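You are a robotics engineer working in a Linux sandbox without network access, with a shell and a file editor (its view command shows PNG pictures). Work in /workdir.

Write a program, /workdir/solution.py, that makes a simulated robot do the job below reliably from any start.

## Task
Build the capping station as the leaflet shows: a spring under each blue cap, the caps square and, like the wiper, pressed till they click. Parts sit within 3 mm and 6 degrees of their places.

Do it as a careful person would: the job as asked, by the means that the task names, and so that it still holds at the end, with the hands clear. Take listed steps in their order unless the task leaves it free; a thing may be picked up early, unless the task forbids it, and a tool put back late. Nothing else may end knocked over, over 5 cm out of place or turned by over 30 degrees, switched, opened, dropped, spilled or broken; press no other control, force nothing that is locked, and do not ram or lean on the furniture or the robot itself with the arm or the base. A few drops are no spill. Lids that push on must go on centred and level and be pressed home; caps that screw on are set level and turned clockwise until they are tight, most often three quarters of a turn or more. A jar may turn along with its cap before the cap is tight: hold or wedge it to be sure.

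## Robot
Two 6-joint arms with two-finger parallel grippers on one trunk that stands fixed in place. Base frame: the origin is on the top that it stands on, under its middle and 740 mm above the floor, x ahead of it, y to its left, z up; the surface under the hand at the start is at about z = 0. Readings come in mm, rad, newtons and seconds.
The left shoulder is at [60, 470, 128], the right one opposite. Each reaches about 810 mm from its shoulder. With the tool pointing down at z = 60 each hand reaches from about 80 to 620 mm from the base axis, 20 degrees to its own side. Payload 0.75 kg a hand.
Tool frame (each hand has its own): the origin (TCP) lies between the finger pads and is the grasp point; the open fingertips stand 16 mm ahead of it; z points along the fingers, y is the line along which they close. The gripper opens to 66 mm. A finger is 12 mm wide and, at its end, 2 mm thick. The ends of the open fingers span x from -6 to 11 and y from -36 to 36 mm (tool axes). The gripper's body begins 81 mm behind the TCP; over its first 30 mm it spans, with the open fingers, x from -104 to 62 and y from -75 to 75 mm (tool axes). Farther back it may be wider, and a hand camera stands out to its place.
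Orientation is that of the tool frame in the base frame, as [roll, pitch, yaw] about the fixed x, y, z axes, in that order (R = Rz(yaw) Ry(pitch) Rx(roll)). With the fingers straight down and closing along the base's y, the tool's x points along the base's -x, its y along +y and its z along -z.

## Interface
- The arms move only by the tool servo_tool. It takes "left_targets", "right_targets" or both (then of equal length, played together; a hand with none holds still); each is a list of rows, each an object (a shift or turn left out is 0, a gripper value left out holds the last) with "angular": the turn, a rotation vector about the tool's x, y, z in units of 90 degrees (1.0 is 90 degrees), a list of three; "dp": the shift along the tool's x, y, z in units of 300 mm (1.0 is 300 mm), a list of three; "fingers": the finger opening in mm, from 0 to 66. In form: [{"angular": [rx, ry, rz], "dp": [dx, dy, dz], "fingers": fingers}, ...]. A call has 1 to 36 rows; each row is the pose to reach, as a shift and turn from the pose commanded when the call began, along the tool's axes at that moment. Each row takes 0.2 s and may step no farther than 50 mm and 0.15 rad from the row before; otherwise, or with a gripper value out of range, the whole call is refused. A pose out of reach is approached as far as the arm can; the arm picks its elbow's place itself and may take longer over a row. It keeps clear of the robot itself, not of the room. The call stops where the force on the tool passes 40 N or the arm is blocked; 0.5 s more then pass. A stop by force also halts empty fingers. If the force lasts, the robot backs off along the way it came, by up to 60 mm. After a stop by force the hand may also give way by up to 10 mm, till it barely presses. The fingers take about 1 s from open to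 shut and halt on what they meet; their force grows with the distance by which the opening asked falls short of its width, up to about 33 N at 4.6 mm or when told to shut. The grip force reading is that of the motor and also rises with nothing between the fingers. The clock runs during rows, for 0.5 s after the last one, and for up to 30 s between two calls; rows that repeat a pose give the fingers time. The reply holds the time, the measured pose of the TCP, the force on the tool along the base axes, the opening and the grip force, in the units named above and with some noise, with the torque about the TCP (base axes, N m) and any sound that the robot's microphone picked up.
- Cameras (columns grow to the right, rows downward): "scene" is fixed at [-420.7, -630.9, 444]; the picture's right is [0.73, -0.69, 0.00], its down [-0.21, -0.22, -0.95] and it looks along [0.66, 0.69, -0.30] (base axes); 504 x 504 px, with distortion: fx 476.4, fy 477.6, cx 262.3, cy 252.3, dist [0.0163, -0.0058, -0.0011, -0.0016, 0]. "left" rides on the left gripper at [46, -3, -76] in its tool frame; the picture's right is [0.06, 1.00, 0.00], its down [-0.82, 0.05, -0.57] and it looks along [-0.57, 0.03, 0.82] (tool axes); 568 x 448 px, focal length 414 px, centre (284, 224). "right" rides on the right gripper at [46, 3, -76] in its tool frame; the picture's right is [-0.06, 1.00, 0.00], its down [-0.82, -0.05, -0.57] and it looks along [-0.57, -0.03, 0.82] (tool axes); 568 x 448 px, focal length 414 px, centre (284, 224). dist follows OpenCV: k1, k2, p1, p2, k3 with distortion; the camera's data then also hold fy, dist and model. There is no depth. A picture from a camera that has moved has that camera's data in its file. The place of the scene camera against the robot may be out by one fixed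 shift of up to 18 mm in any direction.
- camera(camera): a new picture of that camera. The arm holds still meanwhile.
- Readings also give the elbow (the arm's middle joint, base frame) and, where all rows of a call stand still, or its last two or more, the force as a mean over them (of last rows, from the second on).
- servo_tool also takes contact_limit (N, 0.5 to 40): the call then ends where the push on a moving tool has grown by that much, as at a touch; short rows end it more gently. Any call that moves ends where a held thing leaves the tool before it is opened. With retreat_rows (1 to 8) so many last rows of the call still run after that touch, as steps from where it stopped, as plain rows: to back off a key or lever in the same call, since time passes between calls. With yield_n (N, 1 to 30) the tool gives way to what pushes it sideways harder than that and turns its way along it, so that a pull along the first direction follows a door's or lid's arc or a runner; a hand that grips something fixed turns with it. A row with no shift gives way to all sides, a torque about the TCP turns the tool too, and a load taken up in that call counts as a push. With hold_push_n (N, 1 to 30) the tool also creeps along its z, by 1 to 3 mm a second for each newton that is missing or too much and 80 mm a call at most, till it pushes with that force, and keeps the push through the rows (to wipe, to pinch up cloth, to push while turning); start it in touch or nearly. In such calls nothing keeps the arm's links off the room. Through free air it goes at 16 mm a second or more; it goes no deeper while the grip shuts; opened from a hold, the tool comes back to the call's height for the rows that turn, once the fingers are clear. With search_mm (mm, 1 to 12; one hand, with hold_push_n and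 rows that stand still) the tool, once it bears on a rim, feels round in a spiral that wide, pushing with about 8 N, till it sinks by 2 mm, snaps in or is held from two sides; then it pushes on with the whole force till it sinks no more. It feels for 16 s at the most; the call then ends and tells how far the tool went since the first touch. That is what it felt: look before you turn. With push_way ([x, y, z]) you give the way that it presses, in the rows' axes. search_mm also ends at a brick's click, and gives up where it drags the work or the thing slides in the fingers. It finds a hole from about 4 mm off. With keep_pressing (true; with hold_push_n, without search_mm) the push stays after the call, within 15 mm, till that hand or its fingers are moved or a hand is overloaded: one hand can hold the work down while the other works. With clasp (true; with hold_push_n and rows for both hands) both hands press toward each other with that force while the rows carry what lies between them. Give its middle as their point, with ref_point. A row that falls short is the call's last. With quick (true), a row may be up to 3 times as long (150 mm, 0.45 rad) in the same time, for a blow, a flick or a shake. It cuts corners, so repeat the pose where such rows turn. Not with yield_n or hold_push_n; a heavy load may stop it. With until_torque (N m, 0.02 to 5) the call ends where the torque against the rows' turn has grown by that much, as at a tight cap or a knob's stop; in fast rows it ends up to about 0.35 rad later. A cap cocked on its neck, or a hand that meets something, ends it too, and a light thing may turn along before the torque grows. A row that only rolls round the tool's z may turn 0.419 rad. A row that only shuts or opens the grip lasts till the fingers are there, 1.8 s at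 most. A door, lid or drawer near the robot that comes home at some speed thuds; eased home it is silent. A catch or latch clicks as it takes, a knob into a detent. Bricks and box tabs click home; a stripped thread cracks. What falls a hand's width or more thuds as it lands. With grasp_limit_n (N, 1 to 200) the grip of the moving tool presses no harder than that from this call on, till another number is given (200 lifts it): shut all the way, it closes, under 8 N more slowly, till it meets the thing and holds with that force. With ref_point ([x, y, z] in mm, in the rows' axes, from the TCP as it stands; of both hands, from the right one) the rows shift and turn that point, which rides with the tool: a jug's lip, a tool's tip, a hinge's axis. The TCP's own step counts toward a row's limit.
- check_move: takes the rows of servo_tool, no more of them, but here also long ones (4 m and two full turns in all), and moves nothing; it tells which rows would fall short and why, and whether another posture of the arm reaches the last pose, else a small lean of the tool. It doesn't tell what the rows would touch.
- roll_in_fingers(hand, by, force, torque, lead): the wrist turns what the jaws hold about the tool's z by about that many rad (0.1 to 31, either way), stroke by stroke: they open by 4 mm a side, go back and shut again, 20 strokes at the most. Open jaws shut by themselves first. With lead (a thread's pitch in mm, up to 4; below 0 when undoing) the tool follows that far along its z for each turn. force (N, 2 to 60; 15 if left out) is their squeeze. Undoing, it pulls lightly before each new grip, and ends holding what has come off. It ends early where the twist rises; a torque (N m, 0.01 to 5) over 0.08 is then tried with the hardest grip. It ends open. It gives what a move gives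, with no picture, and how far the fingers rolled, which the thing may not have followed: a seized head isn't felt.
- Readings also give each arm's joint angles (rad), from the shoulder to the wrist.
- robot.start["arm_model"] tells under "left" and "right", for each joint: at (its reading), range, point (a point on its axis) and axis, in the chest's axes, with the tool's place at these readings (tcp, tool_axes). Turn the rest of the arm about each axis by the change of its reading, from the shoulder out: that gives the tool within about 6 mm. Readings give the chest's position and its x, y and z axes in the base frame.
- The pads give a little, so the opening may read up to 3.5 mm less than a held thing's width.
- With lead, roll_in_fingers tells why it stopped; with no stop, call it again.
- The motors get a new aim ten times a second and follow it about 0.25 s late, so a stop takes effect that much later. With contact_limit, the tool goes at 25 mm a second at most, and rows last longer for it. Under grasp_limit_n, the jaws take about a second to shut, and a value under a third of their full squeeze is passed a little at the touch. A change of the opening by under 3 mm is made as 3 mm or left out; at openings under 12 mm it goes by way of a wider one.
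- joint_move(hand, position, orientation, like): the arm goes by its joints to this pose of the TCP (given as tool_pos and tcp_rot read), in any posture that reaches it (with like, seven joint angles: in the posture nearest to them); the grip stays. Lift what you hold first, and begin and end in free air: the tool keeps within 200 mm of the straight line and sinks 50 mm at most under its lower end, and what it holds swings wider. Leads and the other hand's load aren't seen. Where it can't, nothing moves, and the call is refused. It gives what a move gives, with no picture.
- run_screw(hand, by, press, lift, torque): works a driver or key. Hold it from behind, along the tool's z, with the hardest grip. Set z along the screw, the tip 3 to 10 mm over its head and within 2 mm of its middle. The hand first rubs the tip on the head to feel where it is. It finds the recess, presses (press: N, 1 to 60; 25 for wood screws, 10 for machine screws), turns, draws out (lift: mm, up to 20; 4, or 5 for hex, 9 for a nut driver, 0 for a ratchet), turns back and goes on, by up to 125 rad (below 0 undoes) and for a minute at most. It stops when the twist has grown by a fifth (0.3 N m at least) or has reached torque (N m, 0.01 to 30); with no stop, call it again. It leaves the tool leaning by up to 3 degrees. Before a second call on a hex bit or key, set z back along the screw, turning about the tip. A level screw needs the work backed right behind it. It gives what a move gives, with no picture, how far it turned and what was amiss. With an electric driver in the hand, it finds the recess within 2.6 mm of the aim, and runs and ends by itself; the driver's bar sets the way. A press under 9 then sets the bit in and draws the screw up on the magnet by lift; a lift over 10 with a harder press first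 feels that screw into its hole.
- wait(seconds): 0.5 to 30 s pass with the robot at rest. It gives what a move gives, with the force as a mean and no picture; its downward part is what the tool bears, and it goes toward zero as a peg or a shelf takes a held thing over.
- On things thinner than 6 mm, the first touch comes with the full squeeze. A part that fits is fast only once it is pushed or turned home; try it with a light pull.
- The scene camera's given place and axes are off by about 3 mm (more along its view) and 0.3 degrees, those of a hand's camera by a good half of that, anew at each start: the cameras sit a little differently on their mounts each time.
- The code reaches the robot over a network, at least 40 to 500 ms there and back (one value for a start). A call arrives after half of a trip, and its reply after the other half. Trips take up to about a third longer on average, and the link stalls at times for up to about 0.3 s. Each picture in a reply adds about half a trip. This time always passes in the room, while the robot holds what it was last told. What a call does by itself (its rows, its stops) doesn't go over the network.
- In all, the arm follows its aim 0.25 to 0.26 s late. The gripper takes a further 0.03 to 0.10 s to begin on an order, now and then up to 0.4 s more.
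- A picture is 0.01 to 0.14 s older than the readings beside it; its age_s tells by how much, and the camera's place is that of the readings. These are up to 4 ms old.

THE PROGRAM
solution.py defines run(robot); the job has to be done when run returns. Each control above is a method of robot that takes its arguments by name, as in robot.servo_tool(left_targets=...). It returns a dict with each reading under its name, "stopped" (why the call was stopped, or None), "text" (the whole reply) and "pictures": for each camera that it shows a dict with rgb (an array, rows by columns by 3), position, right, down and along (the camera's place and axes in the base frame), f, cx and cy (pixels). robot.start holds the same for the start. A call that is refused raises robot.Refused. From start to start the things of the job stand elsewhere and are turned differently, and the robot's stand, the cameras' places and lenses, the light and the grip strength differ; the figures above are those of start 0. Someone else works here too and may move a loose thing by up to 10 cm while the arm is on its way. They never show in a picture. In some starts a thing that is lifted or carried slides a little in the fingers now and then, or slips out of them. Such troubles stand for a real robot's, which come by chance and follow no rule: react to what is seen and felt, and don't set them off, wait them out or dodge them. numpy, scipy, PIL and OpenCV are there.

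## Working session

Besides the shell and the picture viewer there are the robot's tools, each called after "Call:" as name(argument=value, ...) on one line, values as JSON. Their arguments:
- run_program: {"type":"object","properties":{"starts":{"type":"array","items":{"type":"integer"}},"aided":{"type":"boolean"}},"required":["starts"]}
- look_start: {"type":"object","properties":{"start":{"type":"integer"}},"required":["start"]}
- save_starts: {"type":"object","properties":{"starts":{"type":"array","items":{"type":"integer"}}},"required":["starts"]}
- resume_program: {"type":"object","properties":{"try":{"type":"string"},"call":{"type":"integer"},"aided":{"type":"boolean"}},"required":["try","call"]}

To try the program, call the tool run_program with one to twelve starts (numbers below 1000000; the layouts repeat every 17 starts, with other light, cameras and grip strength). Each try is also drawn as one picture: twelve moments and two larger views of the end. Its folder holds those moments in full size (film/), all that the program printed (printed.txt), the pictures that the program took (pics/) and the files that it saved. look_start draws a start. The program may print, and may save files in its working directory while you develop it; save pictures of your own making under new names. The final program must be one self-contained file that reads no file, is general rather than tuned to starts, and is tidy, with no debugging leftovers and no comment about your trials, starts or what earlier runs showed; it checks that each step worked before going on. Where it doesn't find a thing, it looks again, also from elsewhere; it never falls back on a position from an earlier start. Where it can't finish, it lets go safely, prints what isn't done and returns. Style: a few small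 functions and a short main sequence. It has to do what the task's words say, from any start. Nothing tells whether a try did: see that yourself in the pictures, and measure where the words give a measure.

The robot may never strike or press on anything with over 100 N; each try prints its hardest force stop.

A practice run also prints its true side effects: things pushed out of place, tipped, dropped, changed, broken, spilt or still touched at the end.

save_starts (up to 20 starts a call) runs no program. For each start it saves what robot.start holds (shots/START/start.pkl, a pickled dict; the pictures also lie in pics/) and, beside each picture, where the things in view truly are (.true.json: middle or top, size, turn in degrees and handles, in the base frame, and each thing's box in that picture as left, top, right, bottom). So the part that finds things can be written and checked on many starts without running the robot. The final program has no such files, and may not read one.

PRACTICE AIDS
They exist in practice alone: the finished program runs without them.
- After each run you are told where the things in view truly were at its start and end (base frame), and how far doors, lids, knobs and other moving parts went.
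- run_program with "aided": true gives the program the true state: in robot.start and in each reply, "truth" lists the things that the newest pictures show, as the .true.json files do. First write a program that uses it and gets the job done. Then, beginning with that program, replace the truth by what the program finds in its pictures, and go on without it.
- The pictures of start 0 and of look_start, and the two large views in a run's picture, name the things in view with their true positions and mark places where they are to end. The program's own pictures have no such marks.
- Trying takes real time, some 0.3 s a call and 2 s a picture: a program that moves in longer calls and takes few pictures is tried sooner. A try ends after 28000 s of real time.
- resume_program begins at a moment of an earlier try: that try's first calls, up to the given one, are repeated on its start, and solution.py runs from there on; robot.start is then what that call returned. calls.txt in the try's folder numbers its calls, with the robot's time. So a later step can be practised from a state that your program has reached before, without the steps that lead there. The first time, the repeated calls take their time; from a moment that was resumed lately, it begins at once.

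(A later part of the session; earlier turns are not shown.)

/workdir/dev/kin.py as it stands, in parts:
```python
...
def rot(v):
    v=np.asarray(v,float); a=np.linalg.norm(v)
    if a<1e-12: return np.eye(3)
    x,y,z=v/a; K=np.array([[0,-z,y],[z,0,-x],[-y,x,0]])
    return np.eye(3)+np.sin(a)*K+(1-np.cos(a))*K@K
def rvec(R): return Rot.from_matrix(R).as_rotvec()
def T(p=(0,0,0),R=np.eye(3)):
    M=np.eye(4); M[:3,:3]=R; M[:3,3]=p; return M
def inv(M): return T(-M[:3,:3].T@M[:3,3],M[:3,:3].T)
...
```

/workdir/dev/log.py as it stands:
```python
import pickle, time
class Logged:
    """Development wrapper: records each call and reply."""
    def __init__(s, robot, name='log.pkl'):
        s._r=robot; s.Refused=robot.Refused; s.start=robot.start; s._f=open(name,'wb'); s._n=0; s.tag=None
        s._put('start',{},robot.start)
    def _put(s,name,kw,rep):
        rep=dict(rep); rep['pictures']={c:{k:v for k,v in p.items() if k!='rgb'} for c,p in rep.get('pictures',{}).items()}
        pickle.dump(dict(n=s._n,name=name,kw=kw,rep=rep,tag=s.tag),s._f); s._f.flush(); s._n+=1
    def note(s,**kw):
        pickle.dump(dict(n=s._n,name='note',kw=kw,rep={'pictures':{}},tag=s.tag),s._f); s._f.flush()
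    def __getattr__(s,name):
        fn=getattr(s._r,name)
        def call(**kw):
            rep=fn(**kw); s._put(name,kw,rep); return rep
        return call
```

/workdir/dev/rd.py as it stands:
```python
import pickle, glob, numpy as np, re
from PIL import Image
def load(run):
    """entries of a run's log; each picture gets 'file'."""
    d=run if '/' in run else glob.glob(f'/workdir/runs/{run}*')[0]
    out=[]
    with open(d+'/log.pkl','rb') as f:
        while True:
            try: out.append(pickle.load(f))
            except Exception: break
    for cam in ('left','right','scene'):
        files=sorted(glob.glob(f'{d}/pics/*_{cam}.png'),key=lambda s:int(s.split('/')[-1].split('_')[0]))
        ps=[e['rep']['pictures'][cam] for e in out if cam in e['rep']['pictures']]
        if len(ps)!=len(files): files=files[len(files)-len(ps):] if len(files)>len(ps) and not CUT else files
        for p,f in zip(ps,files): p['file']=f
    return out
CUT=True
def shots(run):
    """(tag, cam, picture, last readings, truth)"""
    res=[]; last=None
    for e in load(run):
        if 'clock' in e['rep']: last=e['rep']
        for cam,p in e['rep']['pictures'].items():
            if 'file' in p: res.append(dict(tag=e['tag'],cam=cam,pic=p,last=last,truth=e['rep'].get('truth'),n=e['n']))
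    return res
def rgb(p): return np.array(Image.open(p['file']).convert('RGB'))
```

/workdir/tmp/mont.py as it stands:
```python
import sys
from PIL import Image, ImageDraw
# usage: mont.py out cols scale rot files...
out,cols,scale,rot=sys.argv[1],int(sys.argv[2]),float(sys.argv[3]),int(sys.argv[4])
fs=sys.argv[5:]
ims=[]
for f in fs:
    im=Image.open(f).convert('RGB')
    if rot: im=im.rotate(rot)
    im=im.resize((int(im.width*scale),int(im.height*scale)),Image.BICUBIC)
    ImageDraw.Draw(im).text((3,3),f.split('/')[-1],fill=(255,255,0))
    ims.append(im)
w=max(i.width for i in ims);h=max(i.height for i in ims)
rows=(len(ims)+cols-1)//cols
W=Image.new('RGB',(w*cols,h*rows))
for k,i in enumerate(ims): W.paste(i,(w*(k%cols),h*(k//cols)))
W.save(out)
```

```bash
cd /workdir; grep -n "move left" runs/004_start0/printed.txt | sed -n 22,37p | cut -c1-130; python3 - <<'E'
import sys; sys.path.insert(0,'/workdir/dev')
import rd; from kin import *
from scipy.optimize import least_squares
np.set_printoptions(precision=1,suppress=True,linewidth=200)
S={s['pic']['file'][-13:].strip('/').split('_')[0][-3:]:s for s in rd.shots('004') if s['tag']=='plate'}
cell={'003':(0,0),'006':(1,0),'008':(2,0),'010':(3,0),'013':(0,1),'020':(3,1),'022':(0,2),'024':(1,2),'027':(2,2),'029':(3,2),'089':(0,3),'096':(1,3),'098':(2,3),'100':(3,3),'017':(2,1)}
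obs={
'006':dict(cNL=(501,343),cNR=(917,344),sNL=(515,327),sNR=(901,327),sFR=(860,185),p1=(691,212),p2=(851,210),gp=(775,271),mot=(856,279),wg=(822,283),br=(884,278),k1=(850,154),k2=(799,110),k3=(938,275),cap=(858,105),dNL=(532,317),dNR=(885,317),lb0=(552,340),lb1=(680,323),t0=(541,262),t1=(614,262),s0=(635,258),s1=(661,258)),
'029':dict(cNL=(1812,1114),cFL=(1605,1114),cFR=(1636,836),cNR=(1767,834),sNL=(1797,1101),sFL=(1619,1101),sFR=(1646,840),p1=(1689,929),p2=(1689,830),gp=(1737,880),mot=(1743,835),wg=(1736,862),t3=(1641,1067),t0=(1747,1067),t2=(1647,995),t1=(1738,995),s3=(1661,985),s0=(1727,985),s2=(1662,964),s1=(1726,964),k1=(1613,841),k2=(1546,868),k3=(1722,815),cap=(1556,826),dNL=(1787,1086),dFL=(1630,1086)),
'022':dict(cNL=(394,1105),cFL=(95,1108),sNL=(371,1085),sFL=(116,1090),sFR=(169,773),p1=(217,857),gp=(281,806),t3=(143,1036),t0=(299,1034),t2=(154,942),t1=(286,941),s3=(180,930),s0=(269,928),s2=(183,905),s1=(267,904),dNL=(355,1064),dFL=(132,1067),k1=(128,775)),
'008':dict(cNL=(1041,294),sNL=(1060,277),sFL=(1101,121),p1=(1283,128),t0=(1094,192),t1=(1187,191),t2=(1189,108),t3=(1113,110),s0=(1210,188),s1=(1245,188),s2=(1243,127),s3=(1211,127),lb0=(1110,290),lb1=(1280,269),k2=(1370,37)),
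'027':dict(cFR=(1104,881),cNR=(1315,878),sFR=(1115,888),p2=(1181,884),gp=(1274,987),mot=(1281,891),wg=(1268,941),br=(1277,869),k3=(1243,845),p1=(1168,1130)),
'098':dict(cNR=(1077,1350),sNR=(1093,1337),sFR=(1302,1362),p2=(1233,1283),p1=(1239,1153),gp=(1167,1210),mot=(1139,1262),br=(1133,1291),k3=(1147,1405),dNR=(1108,1322),dFR=(1293,1343)),
'089':dict(cNR=(316,1455),cFR=(301,1270),sNR=(297,1434),sFR=(290,1277),p2=(259,1282),gp=(137,1340),mot=(240,1354),wg=(205,1365),br=(278,1360),k1=(286,1246),k2=(241,1201),cap=(310,1205),dNR=(280,1416)),
}
known=dict(k1=(365,-93,7.5),k2=(423,-57,7.5),k3=(255,-128,7.5),cap=(427,-114,9))
names=sorted({n for o in obs.values() for n in o}); ims=list(obs)
def px(im,p):
    c=cell[im]; return np.array([567-((p[0]-c[0]*482+.5)*568/482-.5),447-((p[1]-c[1]*380+.5)*448/380-.5)])
C0={im:T(S[im]['pic']['position'],np.array([S[im]['pic'][k] for k in('right','down','along')]).T) for im in ims}
def cams(x): return {im:C0[im]@T(x[6*i:6*i+3],rot(x[6*i+3:6*i+6]/100)) for i,im in enumerate(ims)}
def res(x):
    C=cams(x); P=dict(zip(names,x[6*len(ims):].reshape(-1,3))); r=[x[:6*len(ims)]*0.02]
    for im in ims:
        for n,p in obs[im].items():
            v=C[im][:3,:3].T@(P[n]-C[im][:3,3]); r.append(v[:2]/v[2]*414.1+[283.5,223.5]-px(im,p))
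    for n,p in known.items(): r.append((P[n]-p)*2)
    for n in names:
        if n[0]=='c' and n!='cap': r.append([(P[n][2]-6)*3])
        if n[0]=='d': r.append([(P[n][2]-10)*3])
    return np.concatenate(r)
x=np.r_[np.zeros(6*len(ims)),np.tile([280,0,10.],len(names))]
o=least_squares(res,x,loss='soft_l1'); print('rms',np.sqrt(np.mean(o.fun**2)))
P=dict(zip(names,o.x[6*len(ims):].reshape(-1,3)))
c=np.mean([P[k] for k in('cNL','cNR','cFL','cFR')],0); c[2]=0; d=P['cNL']+P['cFL']-P['cNR']-P['cFR']; a=np.arctan2(-d[0],d[1]); print(c,np.degrees(a))
for n in names: print(n,rot([0,0,-a])@(P[n]-c))
C=cams(o.x)
for im in ims: print(im,C[im][:3,3]-C0[im][:3,3],np.degrees(rvec(C[im][:3,:3]@C0[im][:3,:3].T)))
E
```

```text
23:move left [299.9 315.4  67. ] err [ 0.9 -4.  -0.7] [-0.02  0.27 -0.57] None 53.0 [2.4, -1.3, -0.6]
24:move left [342. 280. 130.] err [-3.4  3.7 -0.4] [ 0.09 -0.11 -0.32] None 55.5 [-3.3, 1.8, -0.3]
25:move left [127. 322. 130.] err [14.7 -3.9 -1.3] [ 0.01 -0.19  2.3 ] stopped in row 9 (left hand): the arm was blocked (upper ar
26:move left [107.2 331.6  72. ] err [23.4 -2.7 22.1] [0.82 0.07 3.5 ] stopped in row 4 (left hand): the arm was blocked (upper ar
27:move left [106.2 314.8  72. ] err [ 6.3 -4.6  9.2] [-1.   -0.36  1.09] None 61.7 [0.2, -0.2, 1.4]
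28:move left [117.4 302.2  72. ] err [-2.3  3.8 -3.1] [ 0.48  0.31 -0.71] None 64.0 [-1.5, 1.7, -0.7]
29:move left [127. 322.  72.] err [-1.3 -1.2  1. ] [ 0.06 -0.07  0.94] None 67.6 [-2.6, 2.1, -0.2]
30:move left [ 77.6 346.1  65. ] err [ 31.  -17.7   5.9] [13.37 28.88  0.03] None 69.3 [2.0, -1.4, 1.4]
31:move left [127. 322. 130.] err [  0.9   5.8 -13.8] [ 3.21  1.26 -2.08] stopped in row 5 (left hand): the arm was blocked (upper
32:move left [264. 204. 130.] err [-11.5  -1.8  -9.3] [-0.3   1.72 -1.58] None 73.5 [-2.0, 2.5, -1.4]
33:move left [242. 204.  57.] err [ 6.6 -3.5  5.2] [-0.78 -0.75  0.09] None 74.9 [0.7, -0.2, 1.3]
34:move left [253.  184.9  57. ] err [-3.7  3.7 -4.6] [ 0.54  0.59 -0.32] None 77.8 [-2.7, 3.5, 0.7]
35:move left [264. 204.  57.] err [-1.7 -1.7  0.2] [0.08 0.08 0.45] None 80.7 [-2.8, 2.1, -0.5]
36:move left [209. 204.  50.] err [ 3.8 -1.2 -1.3] [ 0.19 -0.32  0.12] None 83.4 [1.7, -2.6, -1.3]
37:move left [264. 204. 130.] err [-4.3  2.7 -1. ] [-0.21  0.12 -0.32] None 85.3 [-3.1, 2.0, -1.2]
38:move left [300 400 200] err [ 0.  -2.8 -4.5] [-0.21  1.37  0.21] None 87.6 [0.5, 0.0, -2.0]
rms 0.6490631817253962
[277.5  25.7   0. ] -0.10851888756407439
br [ -35.1 -107.    34. ]
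cFL [ 63.5 127.6   6. ]
cFR [  64. -128.    6.]
cNL [-63.5 128.3   6.1]
cNR [ -64.  -127.9    5.7]
cap [ 149.5 -139.5    8.8]
dFL [ 49.  111.8  10. ]
dFR [  49.6 -111.5   10. ]
dNL [-49.3 111.9   9.9]
dNR [ -49.6 -111.6   10.1]
gp [-27.8 -43.6  29.8]
k1 [  87.8 -118.4    7.6]
k2 [145.9 -82.2   7.6]
k3 [ -22.1 -153.8    8.3]
lb0 [-63.1  94.4   9.9]
lb1 [-53.4  15.6   9.3]
mot [-35.3 -90.4  35.9]
p1 [11.8  9.8 37.1]
p2 [ 12.3 -96.9  36.2]
s0 [-14.7  47.4  22.6]
s1 [-14.6  30.   21.6]
s2 [31.4 28.3 20.3]
s3 [31.1 46.8 22.1]
sFL [ 55.1 120.8   8.2]
sFR [  55.1 -120.5    6.8]
sNL [-55.1 120.6   8.1]
sNR [ -55.8 -120.     7.7]
t0 [-22.2 105.   30.9]
t1 [-21.1  58.6  28.9]
t2 [40.  59.1 30. ]
t3 [ 40.2 104.8  29.7]
wg [-29.9 -74.7  17.8]
006 [ 4.5  6.3 -1.4] [ 2.  -1.6 -2.8]
029 [ 8.8 -0.2  2.3] [ 3.3 -1.3 -3.3]
022 [10.9  1.1  0.9] [ 2.7 -0.4 -3.9]
008 [ 3.1  4.1 -3.2] [ 2.9 -2.  -3.7]
027 [5.9 1.  0.8] [ 2.8 -1.7 -3.2]
098 [7.2 2.4 4.3] [-4.3 -4.9  7.6]
089 [-2.6  0.7 -4.6] [-3.5 -6.1  7.1]
```

```bash
cd /workdir; grep "blocked" runs/004_start0/printed.txt | cut -c60-500; python3 - <<'E'
from PIL import Image
P='runs/004_start0/pics/'
def crop(f,box,s): 
    im=Image.open(P+f).rotate(180).crop(box); return im.resize((im.width*s,im.height*s),Image.LANCZOS).point(lambda v:int(255*(v/255)**0.7))
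W=Image.new('RGB',(1800,1200))
W.paste(crop('010_left.png',(130,170,430,370),3),(0,0))
W.paste(crop('027_left.png',(200,110,425,310),4).crop((0,0,900,600)),(900,0))
W.paste(crop('022_left.png',(130,90,430,290),3).crop((0,0,900,600)),(0,600))
W.paste(crop('135_right.png',(90,0,390,200),3),(900,600))
W.save('tmp/a.png')
E
```

```text
9  2.3 ] stopped in row 9 (left hand): the arm was blocked (upper arm on something outside); the commanded pose is now the measured one 58.1 [0.0, 0.6, -0.2]
07 3.5 ] stopped in row 4 (left hand): the arm was blocked (upper arm on something outside); the commanded pose is now the measured one 59.4 [0.2, -1.7, -2.5]
1.26 -2.08] stopped in row 5 (left hand): the arm was blocked (upper arm on something outside); the commanded pose is now the measured one 71.2 [1.4, -2.6, -0.8]
```

View /workdir/tmp/a.png

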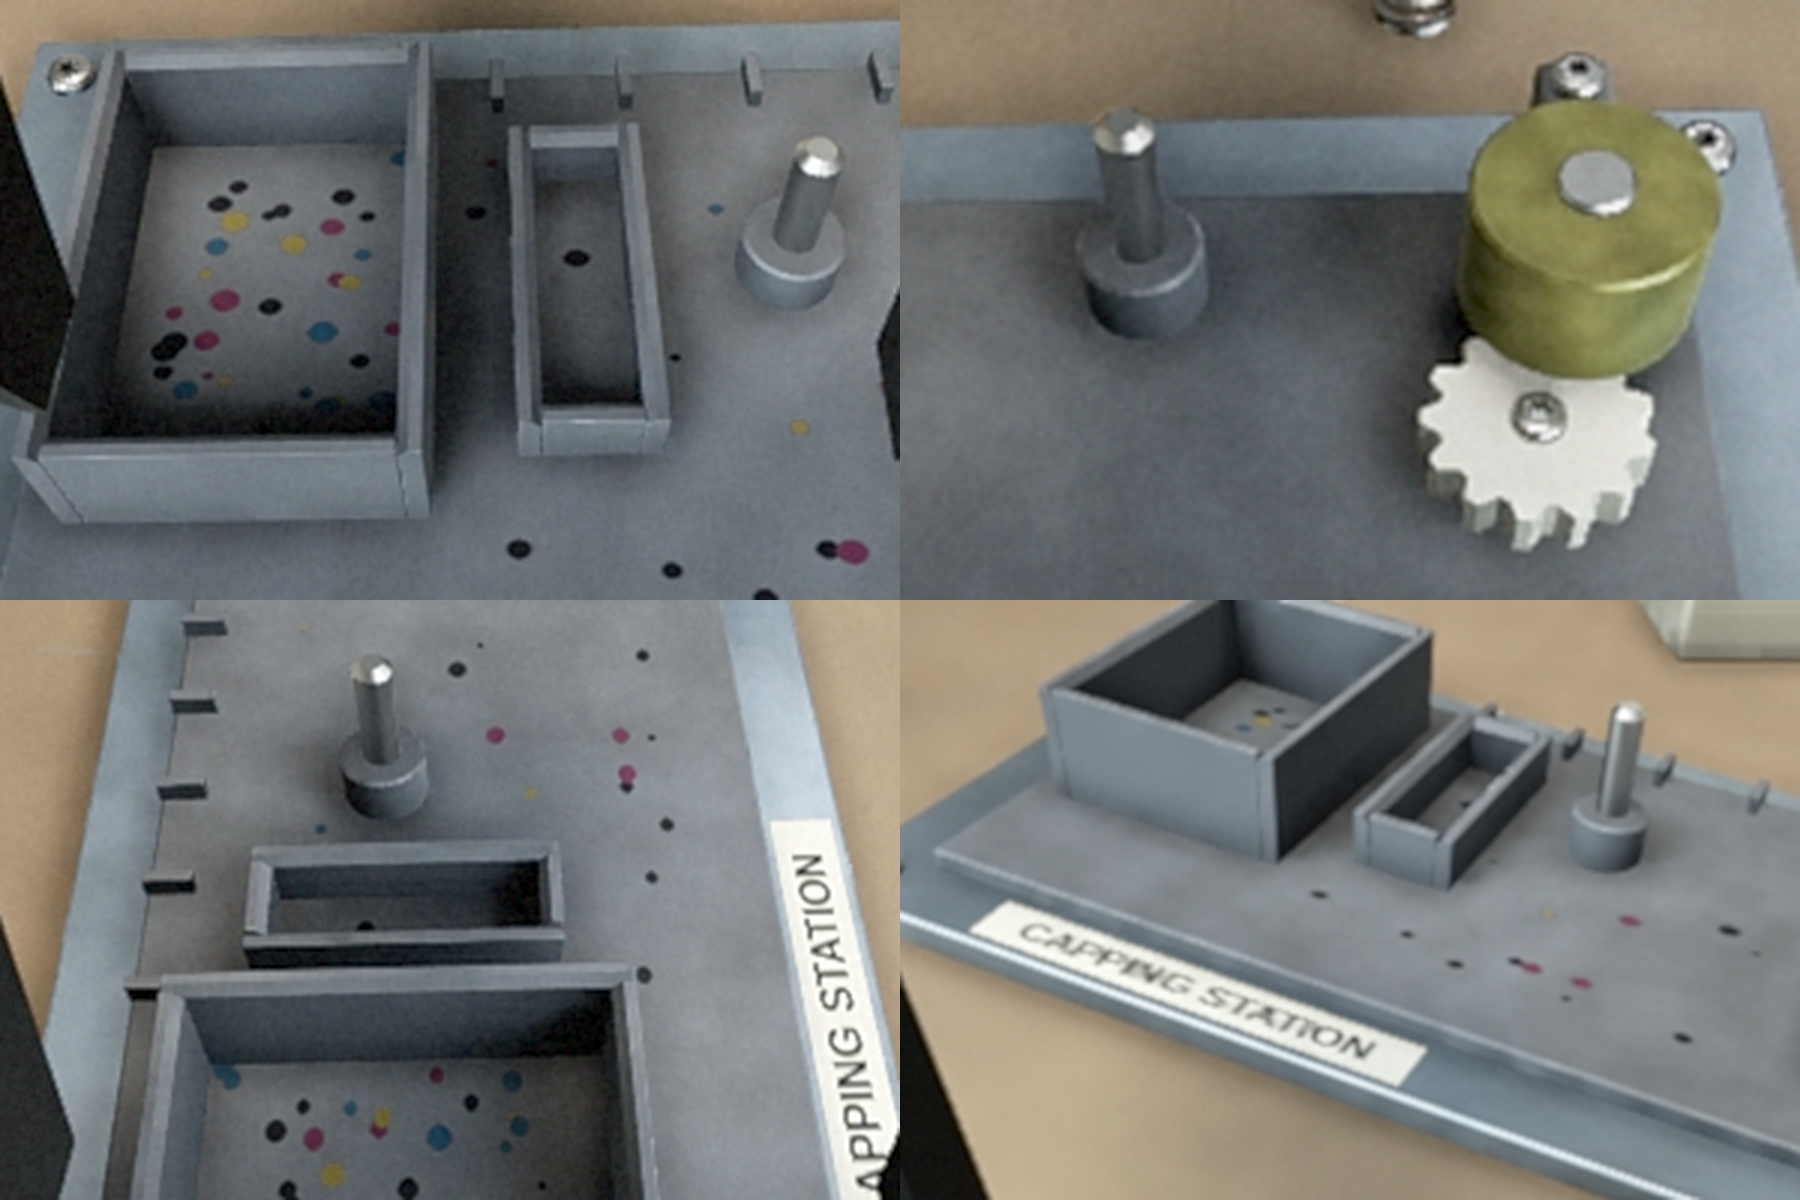

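```bash
cd /workdir; python3 - <<'E'
import sys; sys.path.insert(0,'/workdir/dev')
import rd; from kin import *
L=rd.load('004')
for e in L:
    if e['name']=='servo_tool' and 55<e['rep']['clock']<74: r=e['rep']; print(r['clock'],r['left_tool_pos'],r['left_elbow'],r['left_joint angles'],bool(r['stopped']))
print([e['rep']['text'] for e in L if e['rep'].get('clock')==69.3][0][:600])
import pickle
from PIL import Image
W=Image.new('RGB',(1512,756))
for i,s in enumerate((8,9)):
    d=pickle.load(open(f'shots/{s}/start.pkl','rb')); W.paste(Image.fromarray(d['pictures']['scene']['rgb']).resize((756,756),Image.LANCZOS).point(lambda v:int(255*(v/255)**0.7)),(756*i,0))
W.save('tmp/a.png')
E
```

```text
55.5 [338.6, 283.7, 129.6] [103.0, 441.0, 428.9] [0.592, -0.024, 0.0, 1.936, -0.003, 1.23, 0.585] False
58.1 [141.7, 318.1, 128.7] [4.8, 573.1, 411.1] [1.08, -0.586, 0.0, 2.435, -0.003, 1.292, 0.667] True
59.4 [130.6, 328.9, 94.1] [9.1, 574.0, 411.1] [1.114, -0.583, 0.0, 2.555, -0.003, 1.182, 0.721] True
61.7 [112.5, 310.2, 81.2] [27.9, 568.0, 415.9] [1.253, -0.541, 0.0, 2.578, 0.002, 1.086, 1.602] False
64.0 [115.1, 306.0, 68.9] [34.0, 547.9, 422.9] [1.244, -0.469, 0.0, 2.578, 0.003, 1.042, 2.346] False
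67.6 [125.7, 320.8, 73.0] [69.0, 460.0, 434.0] [0.887, -0.152, 0.0, 2.398, 0.223, 1.381, 0.353] False
69.3 [108.6, 328.4, 70.9] [19.8, 555.1, 419.0] [1.129, -0.508, 0.0, 2.601, 0.091, 1.136, 0.635] False
71.2 [127.9, 327.8, 116.2] [11.1, 574.0, 412.0] [1.131, -0.581, 0.0, 2.477, -0.005, 1.304, 1.096] True
73.5 [252.5, 202.2, 120.7] [92.0, 427.1, 429.2] [0.932, -0.021, 0.0, 1.963, 0.028, 1.215, 0.894] False
clock: 69.3
left_tool_pos: [108.6, 328.4, 70.9]
left_tcp_rot: [-3.131, -0.119, 2.69]
left_wrist_force: [2.0, -1.4, 1.4]
left_moment: [-0.02, 0.05, -0.02]
left_opening: 65.9
left_finger_force: 0.0
left_joint angles: [1.129, -0.508, 0.0, 2.601, 0.091, 1.136, 0.635]
left_elbow: [19.8, 555.1, 419.0]
left hand out of reach, approached as far as the arm can: row 4 (row 4: the arm would meet the robot's body; short by 4.0 mm and 0.07 rad)
right_tool_pos: [298.8, -418.6, 200.7]
right_tcp_rot: [3.138, 0.0, -3.14]
right_wrist_force: [-0.5, 0.1, -0.2]
right_moment: [0.03, -0.01, 0.01]
right_opening: 65.9
```

View /workdir/tmp/a.png

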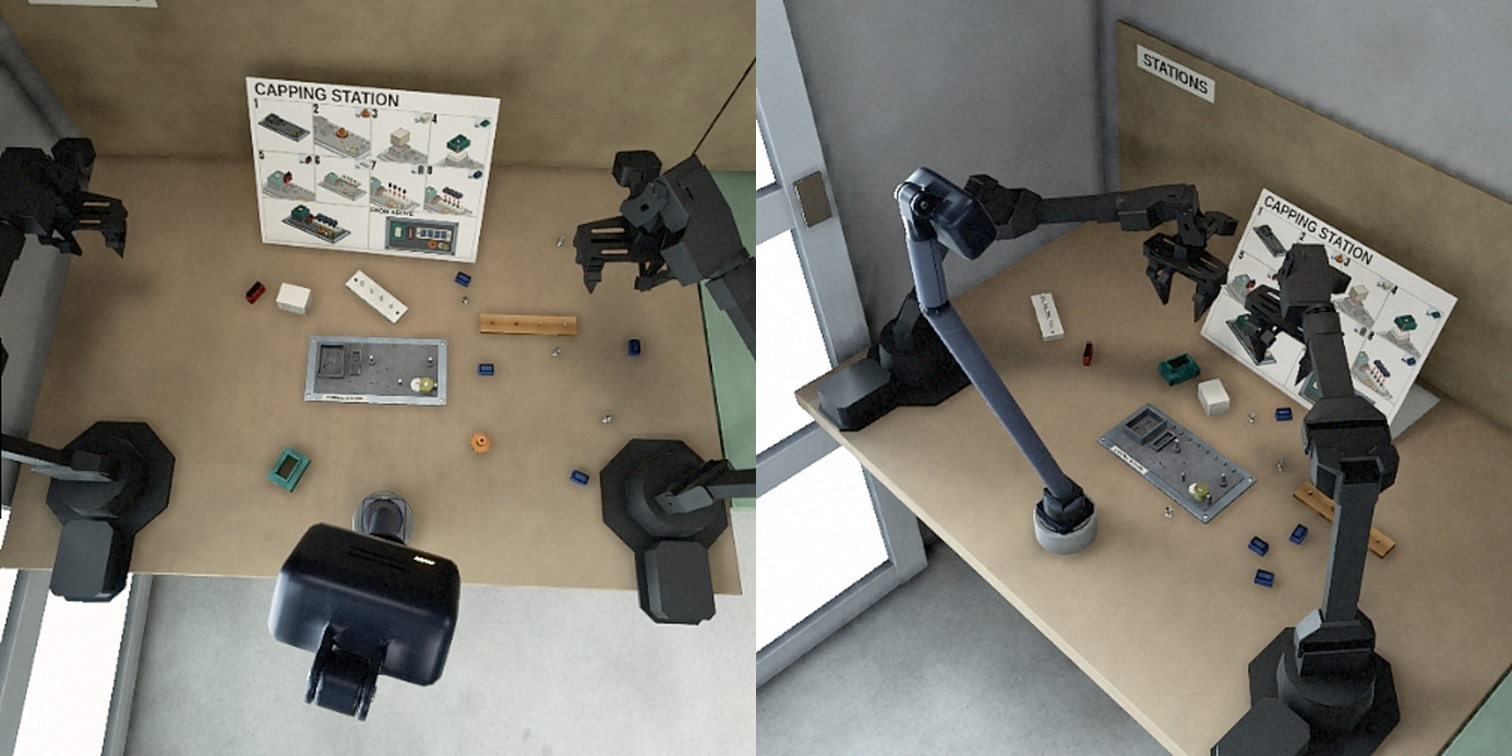

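```bash
cd /workdir
cat > dev/vis0.py <<'E'
import numpy as np, cv2
from kin import rot, rvec, T, inv
F,CX,CY=414.1,283.5,223.5
def apply(M,p): return p@M[:3,:3].T+M[:3,3]
def project(p): return p[...,:2]/p[...,2:]*F+(CX,CY)

def box(x,y,z0,z1,sx,sy,solid=True,lines='tbv'):
    return dict(xy=np.array([(1,1),(-1,1),(-1,-1),(1,-1)])*(sx/2,sy/2)+(x,y),z=(z0,z1),solid=solid,lines=lines)
def disc(x,y,z0,z1,r,solid=True,lines='tbv'):
    a=np.arange(16)*np.pi/8
    return dict(xy=np.c_[np.cos(a),np.sin(a)]*r*1.013+(x,y),z=(z0,z1),solid=solid,lines=lines,r=r)
def walls(x,y,z0,z1,sx,sy,w,outer='tbv',inner='tb'):
    out=[box(x,y,z0,z1,sx,sy,False,outer),box(x,y,z0,z1,sx-2*w,sy-2*w,False,inner)]
    for s in (1,-1):
        out+=[box(x+s*(sx-w)/2,y,z0,z1,w,sy,lines=''),box(x,y+s*(sy-w)/2,z0,z1,sx,w,lines='')]
    return out
class Shape:
    def __init__(s,prisms,step=3.0,planes=()):
        s.prisms=prisms; s.step=step; P=[];D=[];ID=[]; s.planes=list(planes); s.round=[]
        for k,p in enumerate(prisms):
            xy=p['xy']; z0,z1=p['z']; nxt=np.roll(xy,-1,0); segs=[]
            for c,z in (('b',z0),('t',z1)):
                if c in p['lines']: segs+=[(np.r_[a,z],np.r_[b,z],c+str(i if 'r' not in p else '')) for i,(a,b) in enumerate(zip(xy,nxt))]
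            if 'v' in p['lines']:
                if 'r' in p: s.round.append((xy.mean(0),p['r'],z0,z1,k))
                else: segs+=[(np.r_[a,z0],np.r_[a,z1],'v'+str(i)) for i,a in enumerate(xy)]
            for a,b,name in segs:
                L=np.linalg.norm(b-a); n=max(1,int(L/step+0.37))
                for t in (np.arange(n)+.5)/n: P.append(a+t*(b-a)); D.append((b-a)/L); ID.append((k,name))
            if p['solid']:
                n=(nxt-xy)[:,::-1]*(1,-1); n/=np.linalg.norm(n,axis=1)[:,None]
                s.planes.append(np.vstack([np.c_[n,0*n[:,0],-(n*xy).sum(1)],[0,0,1,-z1],[0,0,-1,z0]]))
        s.pts=np.array(P).reshape(-1,3); s.dirs=np.array(D).reshape(-1,3); s.ids=ID
    def samples(s,eye):
        P=[s.pts];D=[s.dirs];ID=list(s.ids)
        for c,r,z0,z1,k in s.round:
            v=eye[:2]-c; d=np.linalg.norm(v)
            if d<1.5*r: continue
            n=max(1,int((z1-z0)/s.step+.37)); z=z0+(np.arange(n)+.5)/n*(z1-z0)
            for sg in (1,-1):
                a=np.arctan2(v[1],v[0])+sg*np.arccos(r/d)
                P.append(np.c_[np.tile(c+r*np.array([np.cos(a),np.sin(a)]),(n,1)),z]); D.append(np.tile([0,0,1.],(n,1))); ID+=[(k,'v')]*n
        return np.vstack(P),np.vstack(D),ID
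    def hides(s,pts,eye,margin=-0.25):
        out=np.zeros(len(pts),bool); ray=eye-pts
        for pl in s.planes:
            h=pts@pl[:,:3].T+pl[:,3]-margin; d=ray@pl[:,:3].T
            t=-h/np.where(abs(d)<1e-9,1e-9,d)
            out|=np.where(d<0,t,0).max(1).clip(0)<np.where(d>=0,t,1).min(1).clip(None,1)
        return out
def prep(rgb):
    return cv2.GaussianBlur(np.sqrt(rgb.astype(np.float32)+8),(0,0),0.7)
def finger_mask(rgb):
    dark=(cv2.GaussianBlur(rgb,(0,0),1.5).max(2)<48).astype(np.uint8)
    return dark
def profiles(img,uv,nrm,reach):
    d=np.arange(-reach-1,reach+1.01,0.5); tan=nrm[:,::-1]*(1,-1); acc=0
    for t in (-1.5,0,1.5):
        g=(uv[:,None]+d[None,:,None]*nrm[:,None]+t*tan[:,None]).astype(np.float32)
        acc=acc+cv2.remap(img,g[...,0],g[...,1],cv2.INTER_LINEAR,borderMode=cv2.BORDER_REPLICATE)
    acc=acc.reshape(len(uv),len(d),-1)/3
    return d[2:-2],np.linalg.norm(acc[:,4:]-acc[:,:-4],axis=2)/2
def visible(shape,M,mask=None,others=()):
    eye=inv(M)[:3,3]; P,D,ID=shape.samples(eye); pc=apply(M,P)
    uv=project(pc); tv=project(apply(M,P+.1*D))-uv; ln=np.linalg.norm(tv,axis=1)
    ok=(pc[:,2]>20)&(uv>4).all(1)&(uv<(563,443)).all(1)&(ln*pc[:,2]/F>.025)
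    i=np.flatnonzero(ok); ok[i]=~shape.hides(P[i],eye)
    for sh,Mo in others:
        i=np.flatnonzero(ok); Mi=inv(Mo); ok[i]=~sh.hides(apply(Mi,pc[i]),Mi[:3,3],0.7)
    if mask is not None:
        i=np.flatnonzero(ok); ok[i]=mask[uv[i,1].round().astype(int),uv[i,0].round().astype(int)]==0
    i=np.flatnonzero(ok)
    return i,P[i],uv[i],tv[i,::-1]*(1,-1)/ln[i,None],[ID[j] for j in i]
def peaks(d,g,floor):
    pk=(g[:,1:-1]>=g[:,:-2])&(g[:,1:-1]>g[:,2:])&(g[:,1:-1]>floor)
    off=0.25*(g[:,:-2]-g[:,2:])/np.minimum(g[:,:-2]-2*g[:,1:-1]+g[:,2:],-1e-6)
    return d[1:-1]+off.clip(-.5,.5),np.where(pk,g[:,1:-1]/(g[:,1:-1]+0.6),0)
def fit(img,shape,M,sigma,reaches=(16,8,4),mask=None,others=(),floor=0.15):
    """M: shape in camera. sigma: prior (6,) in the shape's frame, or a 6x6 root-information matrix."""
    M0=M; W=np.diag(1/np.array(sigma,float)) if np.ndim(sigma)==1 else sigma
    for reach in reaches:
        idx,P,uv,nrm,ID=visible(shape,M,mask,others)
        if len(P)<8: return M,0,None
        pos,val=peaks(*profiles(img,uv,nrm,reach),floor); rows=np.arange(len(P))
        for sg in np.geomspace(reach/2,max(reach/6,.7),5):
            pc=apply(M,P); cur=((project(pc)-uv)*nrm).sum(1)
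            w=val*np.exp(-.5*((pos-cur[:,None])/sg)**2); j=w.argmax(1); r=pos[rows,j]-cur; w=w[rows,j]
            a=np.c_[nrm,-(nrm*pc[:,:2]).sum(1)/pc[:,2]]*F/pc[:,2:]@M[:3,:3]
            J=np.c_[a,np.cross(P,a)]; w=w/(1+sg*sg)
            E=inv(M0)@M; e=np.r_[E[:3,3],rvec(E[:3,:3])]
            H=(J.T*w)@J+W.T@W
            x=np.linalg.solve(H,J.T@(w*r)-W.T@W@e); M=M@T(x[:3],rot(x[3:]))
    good=(abs(r)<1.0)&(val[rows,j]>0)
    return M,good.mean(),dict(idx=idx,P=P,uv=uv,nrm=nrm,ID=ID,hit=uv+nrm*pos[rows,j][:,None],val=val[rows,j],r=r,good=good,H=H)
def draw(rgb,shape,M,s=3,mask=None,others=(),info=None,crop=None):
    im=(255*(rgb/255.)**.7).astype(np.uint8); im=cv2.resize(im,None,fx=s,fy=s,interpolation=cv2.INTER_CUBIC)
    _,P,uv,nrm,_=visible(shape,M,mask,others)
    for p,n in zip(uv,nrm):
        t=n[::-1]*(1,-1)*.8; a=((p+.5-t)*s-.5)*16; b=((p+.5+t)*s-.5)*16
        cv2.line(im,tuple(a.astype(int)),tuple(b.astype(int)),(0,255,0),1,cv2.LINE_AA,4)
    if crop:
        c=(uv.mean(0)*s).astype(int); x0=int(np.clip(c[0]-crop//2,0,im.shape[1]-crop)); y0=int(np.clip(c[1]-crop//2,0,im.shape[0]-crop)); im=im[y0:y0+crop,x0:x0+crop]
    return np.ascontiguousarray(im[::-1,::-1])
def cam_of(p): 
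    u,_,vt=np.linalg.svd(np.array([p[k] for k in('right','down','along')]).T); return T(p['position'],u@vt)
E
cat > dev/ba_plate.py <<'E'
import sys; sys.path.insert(0,'/workdir/dev')
import rd,pickle; from kin import *; from vis0 import *
from PIL import Image
np.set_printoptions(precision=2,suppress=True,linewidth=200)
par=dict(PX=128,PZ=6,DX=100,DY=224,DZ=10,tx=9,ty=82,tZ=29.5,tX=62,tY=46,tw=2.5,sx=8,sy=38,sZ=21,sX=46,sY=18,sw=2.5,
 p1x=12,p1y=10,p2x=12,p2y=-98,cr=6.5,cz=18,pr=3,pz=35,gx=-28,gy=-44,gr=3,gz=29,mx=-35,my=-90.5,mr=12,mz0=20,mz=35,lx=-57,ly=55,lX=10,lY=80,
 scx=55.5,scy=120,scr=3.5,scz=7.5,rx=46.5,rX=7,rY=1.5,rz=15,ry=-92,rp=20,wx=-30,wy=-74.5,wz=16,bx=-35,by=-107,bs=7,bz=32)
def build(p):
    g=type('P',(),p)
    pr=[box(0,0,0,g.PZ,g.PX,256),box(0,0,g.PZ,g.DZ,g.DX,g.DY),*walls(g.tx,g.ty,g.DZ,g.tZ,g.tX,g.tY,g.tw),*walls(g.sx,g.sy,g.DZ,g.sZ,g.sX,g.sY,g.sw),
        disc(g.p1x,g.p1y,g.DZ,g.cz,g.cr),disc(g.p2x,g.p2y,g.DZ,g.cz,g.cr),disc(g.p1x,g.p1y,g.cz,g.pz,g.pr),disc(g.p2x,g.p2y,g.cz,g.pz,g.pr),disc(g.gx,g.gy,g.DZ,g.gz,g.gr),
        disc(g.mx,g.my,g.mz0,g.mz,g.mr),box(g.lx,g.ly,g.PZ,g.PZ+.3,g.lX,g.lY,False,'t'),disc(g.wx,g.wy,g.DZ,g.wz,11,lines=''),box(g.bx,g.by,g.DZ,g.bz,g.bs,g.bs,lines='v')]
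    pr+=[disc(a*g.scx,b*g.scy,g.PZ,g.scz,g.scr,False,'t') for a in(1,-1) for b in(1,-1)]
    pr+=[box(g.rx,g.ry+k*g.rp,g.DZ,g.rz,g.rX,g.rY,lines='t') for k in range(8)]
    return Shape(pr,2.5)
def fmask(rgb,cam):
    m=np.zeros(rgb.shape[:2],np.uint8)
    L=[(0,448),(0,178),(143,120),(153,160),(60,448)]; R=[(568,448),(568,195),(421,135),(409,178),(520,448)]
    if cam=='right': L=[(0,448),(0,185),(148,134),(160,178),(70,448)]; R=[(568,448),(568,170),(413,118),(408,160),(515,448)]
    cv2.fillPoly(m,[np.array(L),np.array(R)],1); return cv2.dilate(m,np.ones((9,9)))
if __name__=='__main__':
    S=[s for s in rd.shots('004') if s['tag']=='plate']
    W=T([277.5,25.7,0]); corr={'left':([6,2,0],[2.8,-1.5,-3.3]),'right':([2,1,0],[-4,-5.5,7.3])}
    sh=build(par); V=[]
    for s in S:
        rgb=rd.rgb(s['pic']); img=prep(rgb); mask=fmask(rgb,s['cam']); C=cam_of(s['pic']); c=corr[s['cam']]
        C=T(C[:3,3]+c[0],rot(np.radians(c[1]))@C[:3,:3]); best=(None,-1)
        for d in [(0,0,0),(7,0,0),(-7,0,0),(0,7,0),(0,-7,0),(7,7,0),(-7,7,0),(7,-7,0),(-7,-7,0)]:
            r=fit(img,sh,inv(C)@W@T(d),[10,10,10,.05,.05,.05],(24,16,8,4),mask)
            if r[1]>best[1]: best=r
        V.append(dict(s=s,rgb=rgb,img=img,mask=mask,M=best[0])); print(round(best[1],2),end=' ')
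    names=list(par)
    for it in range(8):
        sh=build(par); shs=[build({**par,n:par[n]+1e-3}) for n in names]; H=np.eye(len(names))*.5; b=np.zeros(len(names)); sc=[]
        for v in V:
            v['M'],score,I=fit(v['img'],sh,v['M'],[10,10,10,.05,.05,.05],(6,4) if it<4 else (3,),v['mask']); sc.append(score); M=v['M']; eye=inv(M)[:3,3]
            P=I['P']; pc=apply(M,P); r=((I['hit']-project(pc))*I['nrm']).sum(1); w=I['val']*np.exp(-.5*(r/(2 if it<4 else 1))**2)
            a=np.c_[I['nrm'],-(I['nrm']*pc[:,:2]).sum(1)/pc[:,2]]*F/pc[:,2:]@M[:3,:3]; Jc=np.c_[a,np.cross(P,a)]
            P0=sh.samples(eye)[0]; Jp=[]
            for s2 in shs:
                P2=s2.samples(eye)[0]
                Jp.append(((P2-P0)[I['idx']]/1e-3*a).sum(1) if len(P2)==len(P0) else 0*r)
            Jp=np.array(Jp).T; A=np.linalg.inv((Jc.T*w)@Jc); Bm=(Jp.T*w)@Jc
            H+=(Jp.T*w)@Jp-Bm@A@Bm.T; b+=Jp.T@(w*r)-Bm@A@(Jc.T@(w*r)); v['I']=I; v['r']=r
        x=np.linalg.solve(H,b)
        for n,d in zip(names,x): par[n]+=d
        print('\n',it,np.mean(sc),abs(x).max(),end='')
    print({k:round(float(v),2) for k,v in par.items()}); print(np.array(sc))
    pickle.dump((par,[(v['s'],v['M']) for v in V]),open('tmp/plate.pkl','wb'))
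    sh=build(par)
    Image.fromarray(np.vstack([np.hstack([draw(V[i]['rgb'],sh,V[i]['M'],2,V[i]['mask'])[60:800,120:1020] for i in row]) for row in ((3,9),(17,22))])).save('tmp/a.png')
E
time python3 dev/ba_plate.py
```

```text
0.68 0.67 0.68 0.61 0.72 0.73 0.66 0.57 0.67 0.68 0.72 0.7 0.73 0.61 0.63 0.66 0.71 0.63 0.66 0.68 0.65 0.74 0.65 0.62 0.72 0.72 0.7 0.72 0.74 
 0 0.6761964645661785 1.790509592613723
 1 0.7210480464607701 1.7200926508696301
 2 0.7549712317600207 0.9655095992135428
 3 0.7742841829175543 0.40648024424494483
 4 0.7857520561341798 0.6465806655979722
 5 0.7991367644264147 0.2633693479045481
 6 0.8065961592833198 0.19945566631471345
 7 0.8094996229125196 0.17496632429330053{'PX': 127.59, 'PZ': 3.21, 'DX': 99.07, 'DY': 224.39, 'DZ': 7.41, 'tx': 8.01, 'ty': 82.5, 'tZ': 26.04, 'tX': 62.93, 'tY': 46.74, 'tw': 2.98, 'sx': 8.05, 'sy': 38.48, 'sZ': 16.46, 'sX': 47.06, 'sY': 19.07, 'sw': 3.24, 'p1x': 12.11, 'p1y': 9.37, 'p2x': 12.11, 'p2y': -97.26, 'cr': 7.07, 'cz': 15.8, 'pr': 2.96, 'pz': 33.63, 'gx': -28.05, 'gy': -43.94, 'gr': 3.01, 'gz': 25.51, 'mx': -35.1, 'my': -90.85, 'mr': 12.25, 'mz0': 14.24, 'mz': 31.12, 'lx': -57.04, 'ly': 55.43, 'lX': 10.25, 'lY': 80.25, 'scx': 55.6, 'scy': 120.13, 'scr': 3.52, 'scz': 4.85, 'rx': 46.13, 'rX': 7.45, 'rY': 0.0, 'rz': 10.25, 'ry': -92.03, 'rp': 20.1, 'wx': -30.0, 'wy': -74.5, 'wz': 16.0, 'bx': -34.99, 'by': -107.18, 'bs': 7.12, 'bz': 31.97}
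[0.79 0.86 0.75 0.84 0.88 0.83 0.66 0.73 0.78 0.84 0.85 0.79 0.85 0.77 0.79 0.85 0.87 0.82 0.83 0.85 0.8  0.83 0.79 0.79 0.81 0.8  0.8  0.83 0.82]
real	0m30.918s
user	0m38.927s
sys	0m0.398s
```

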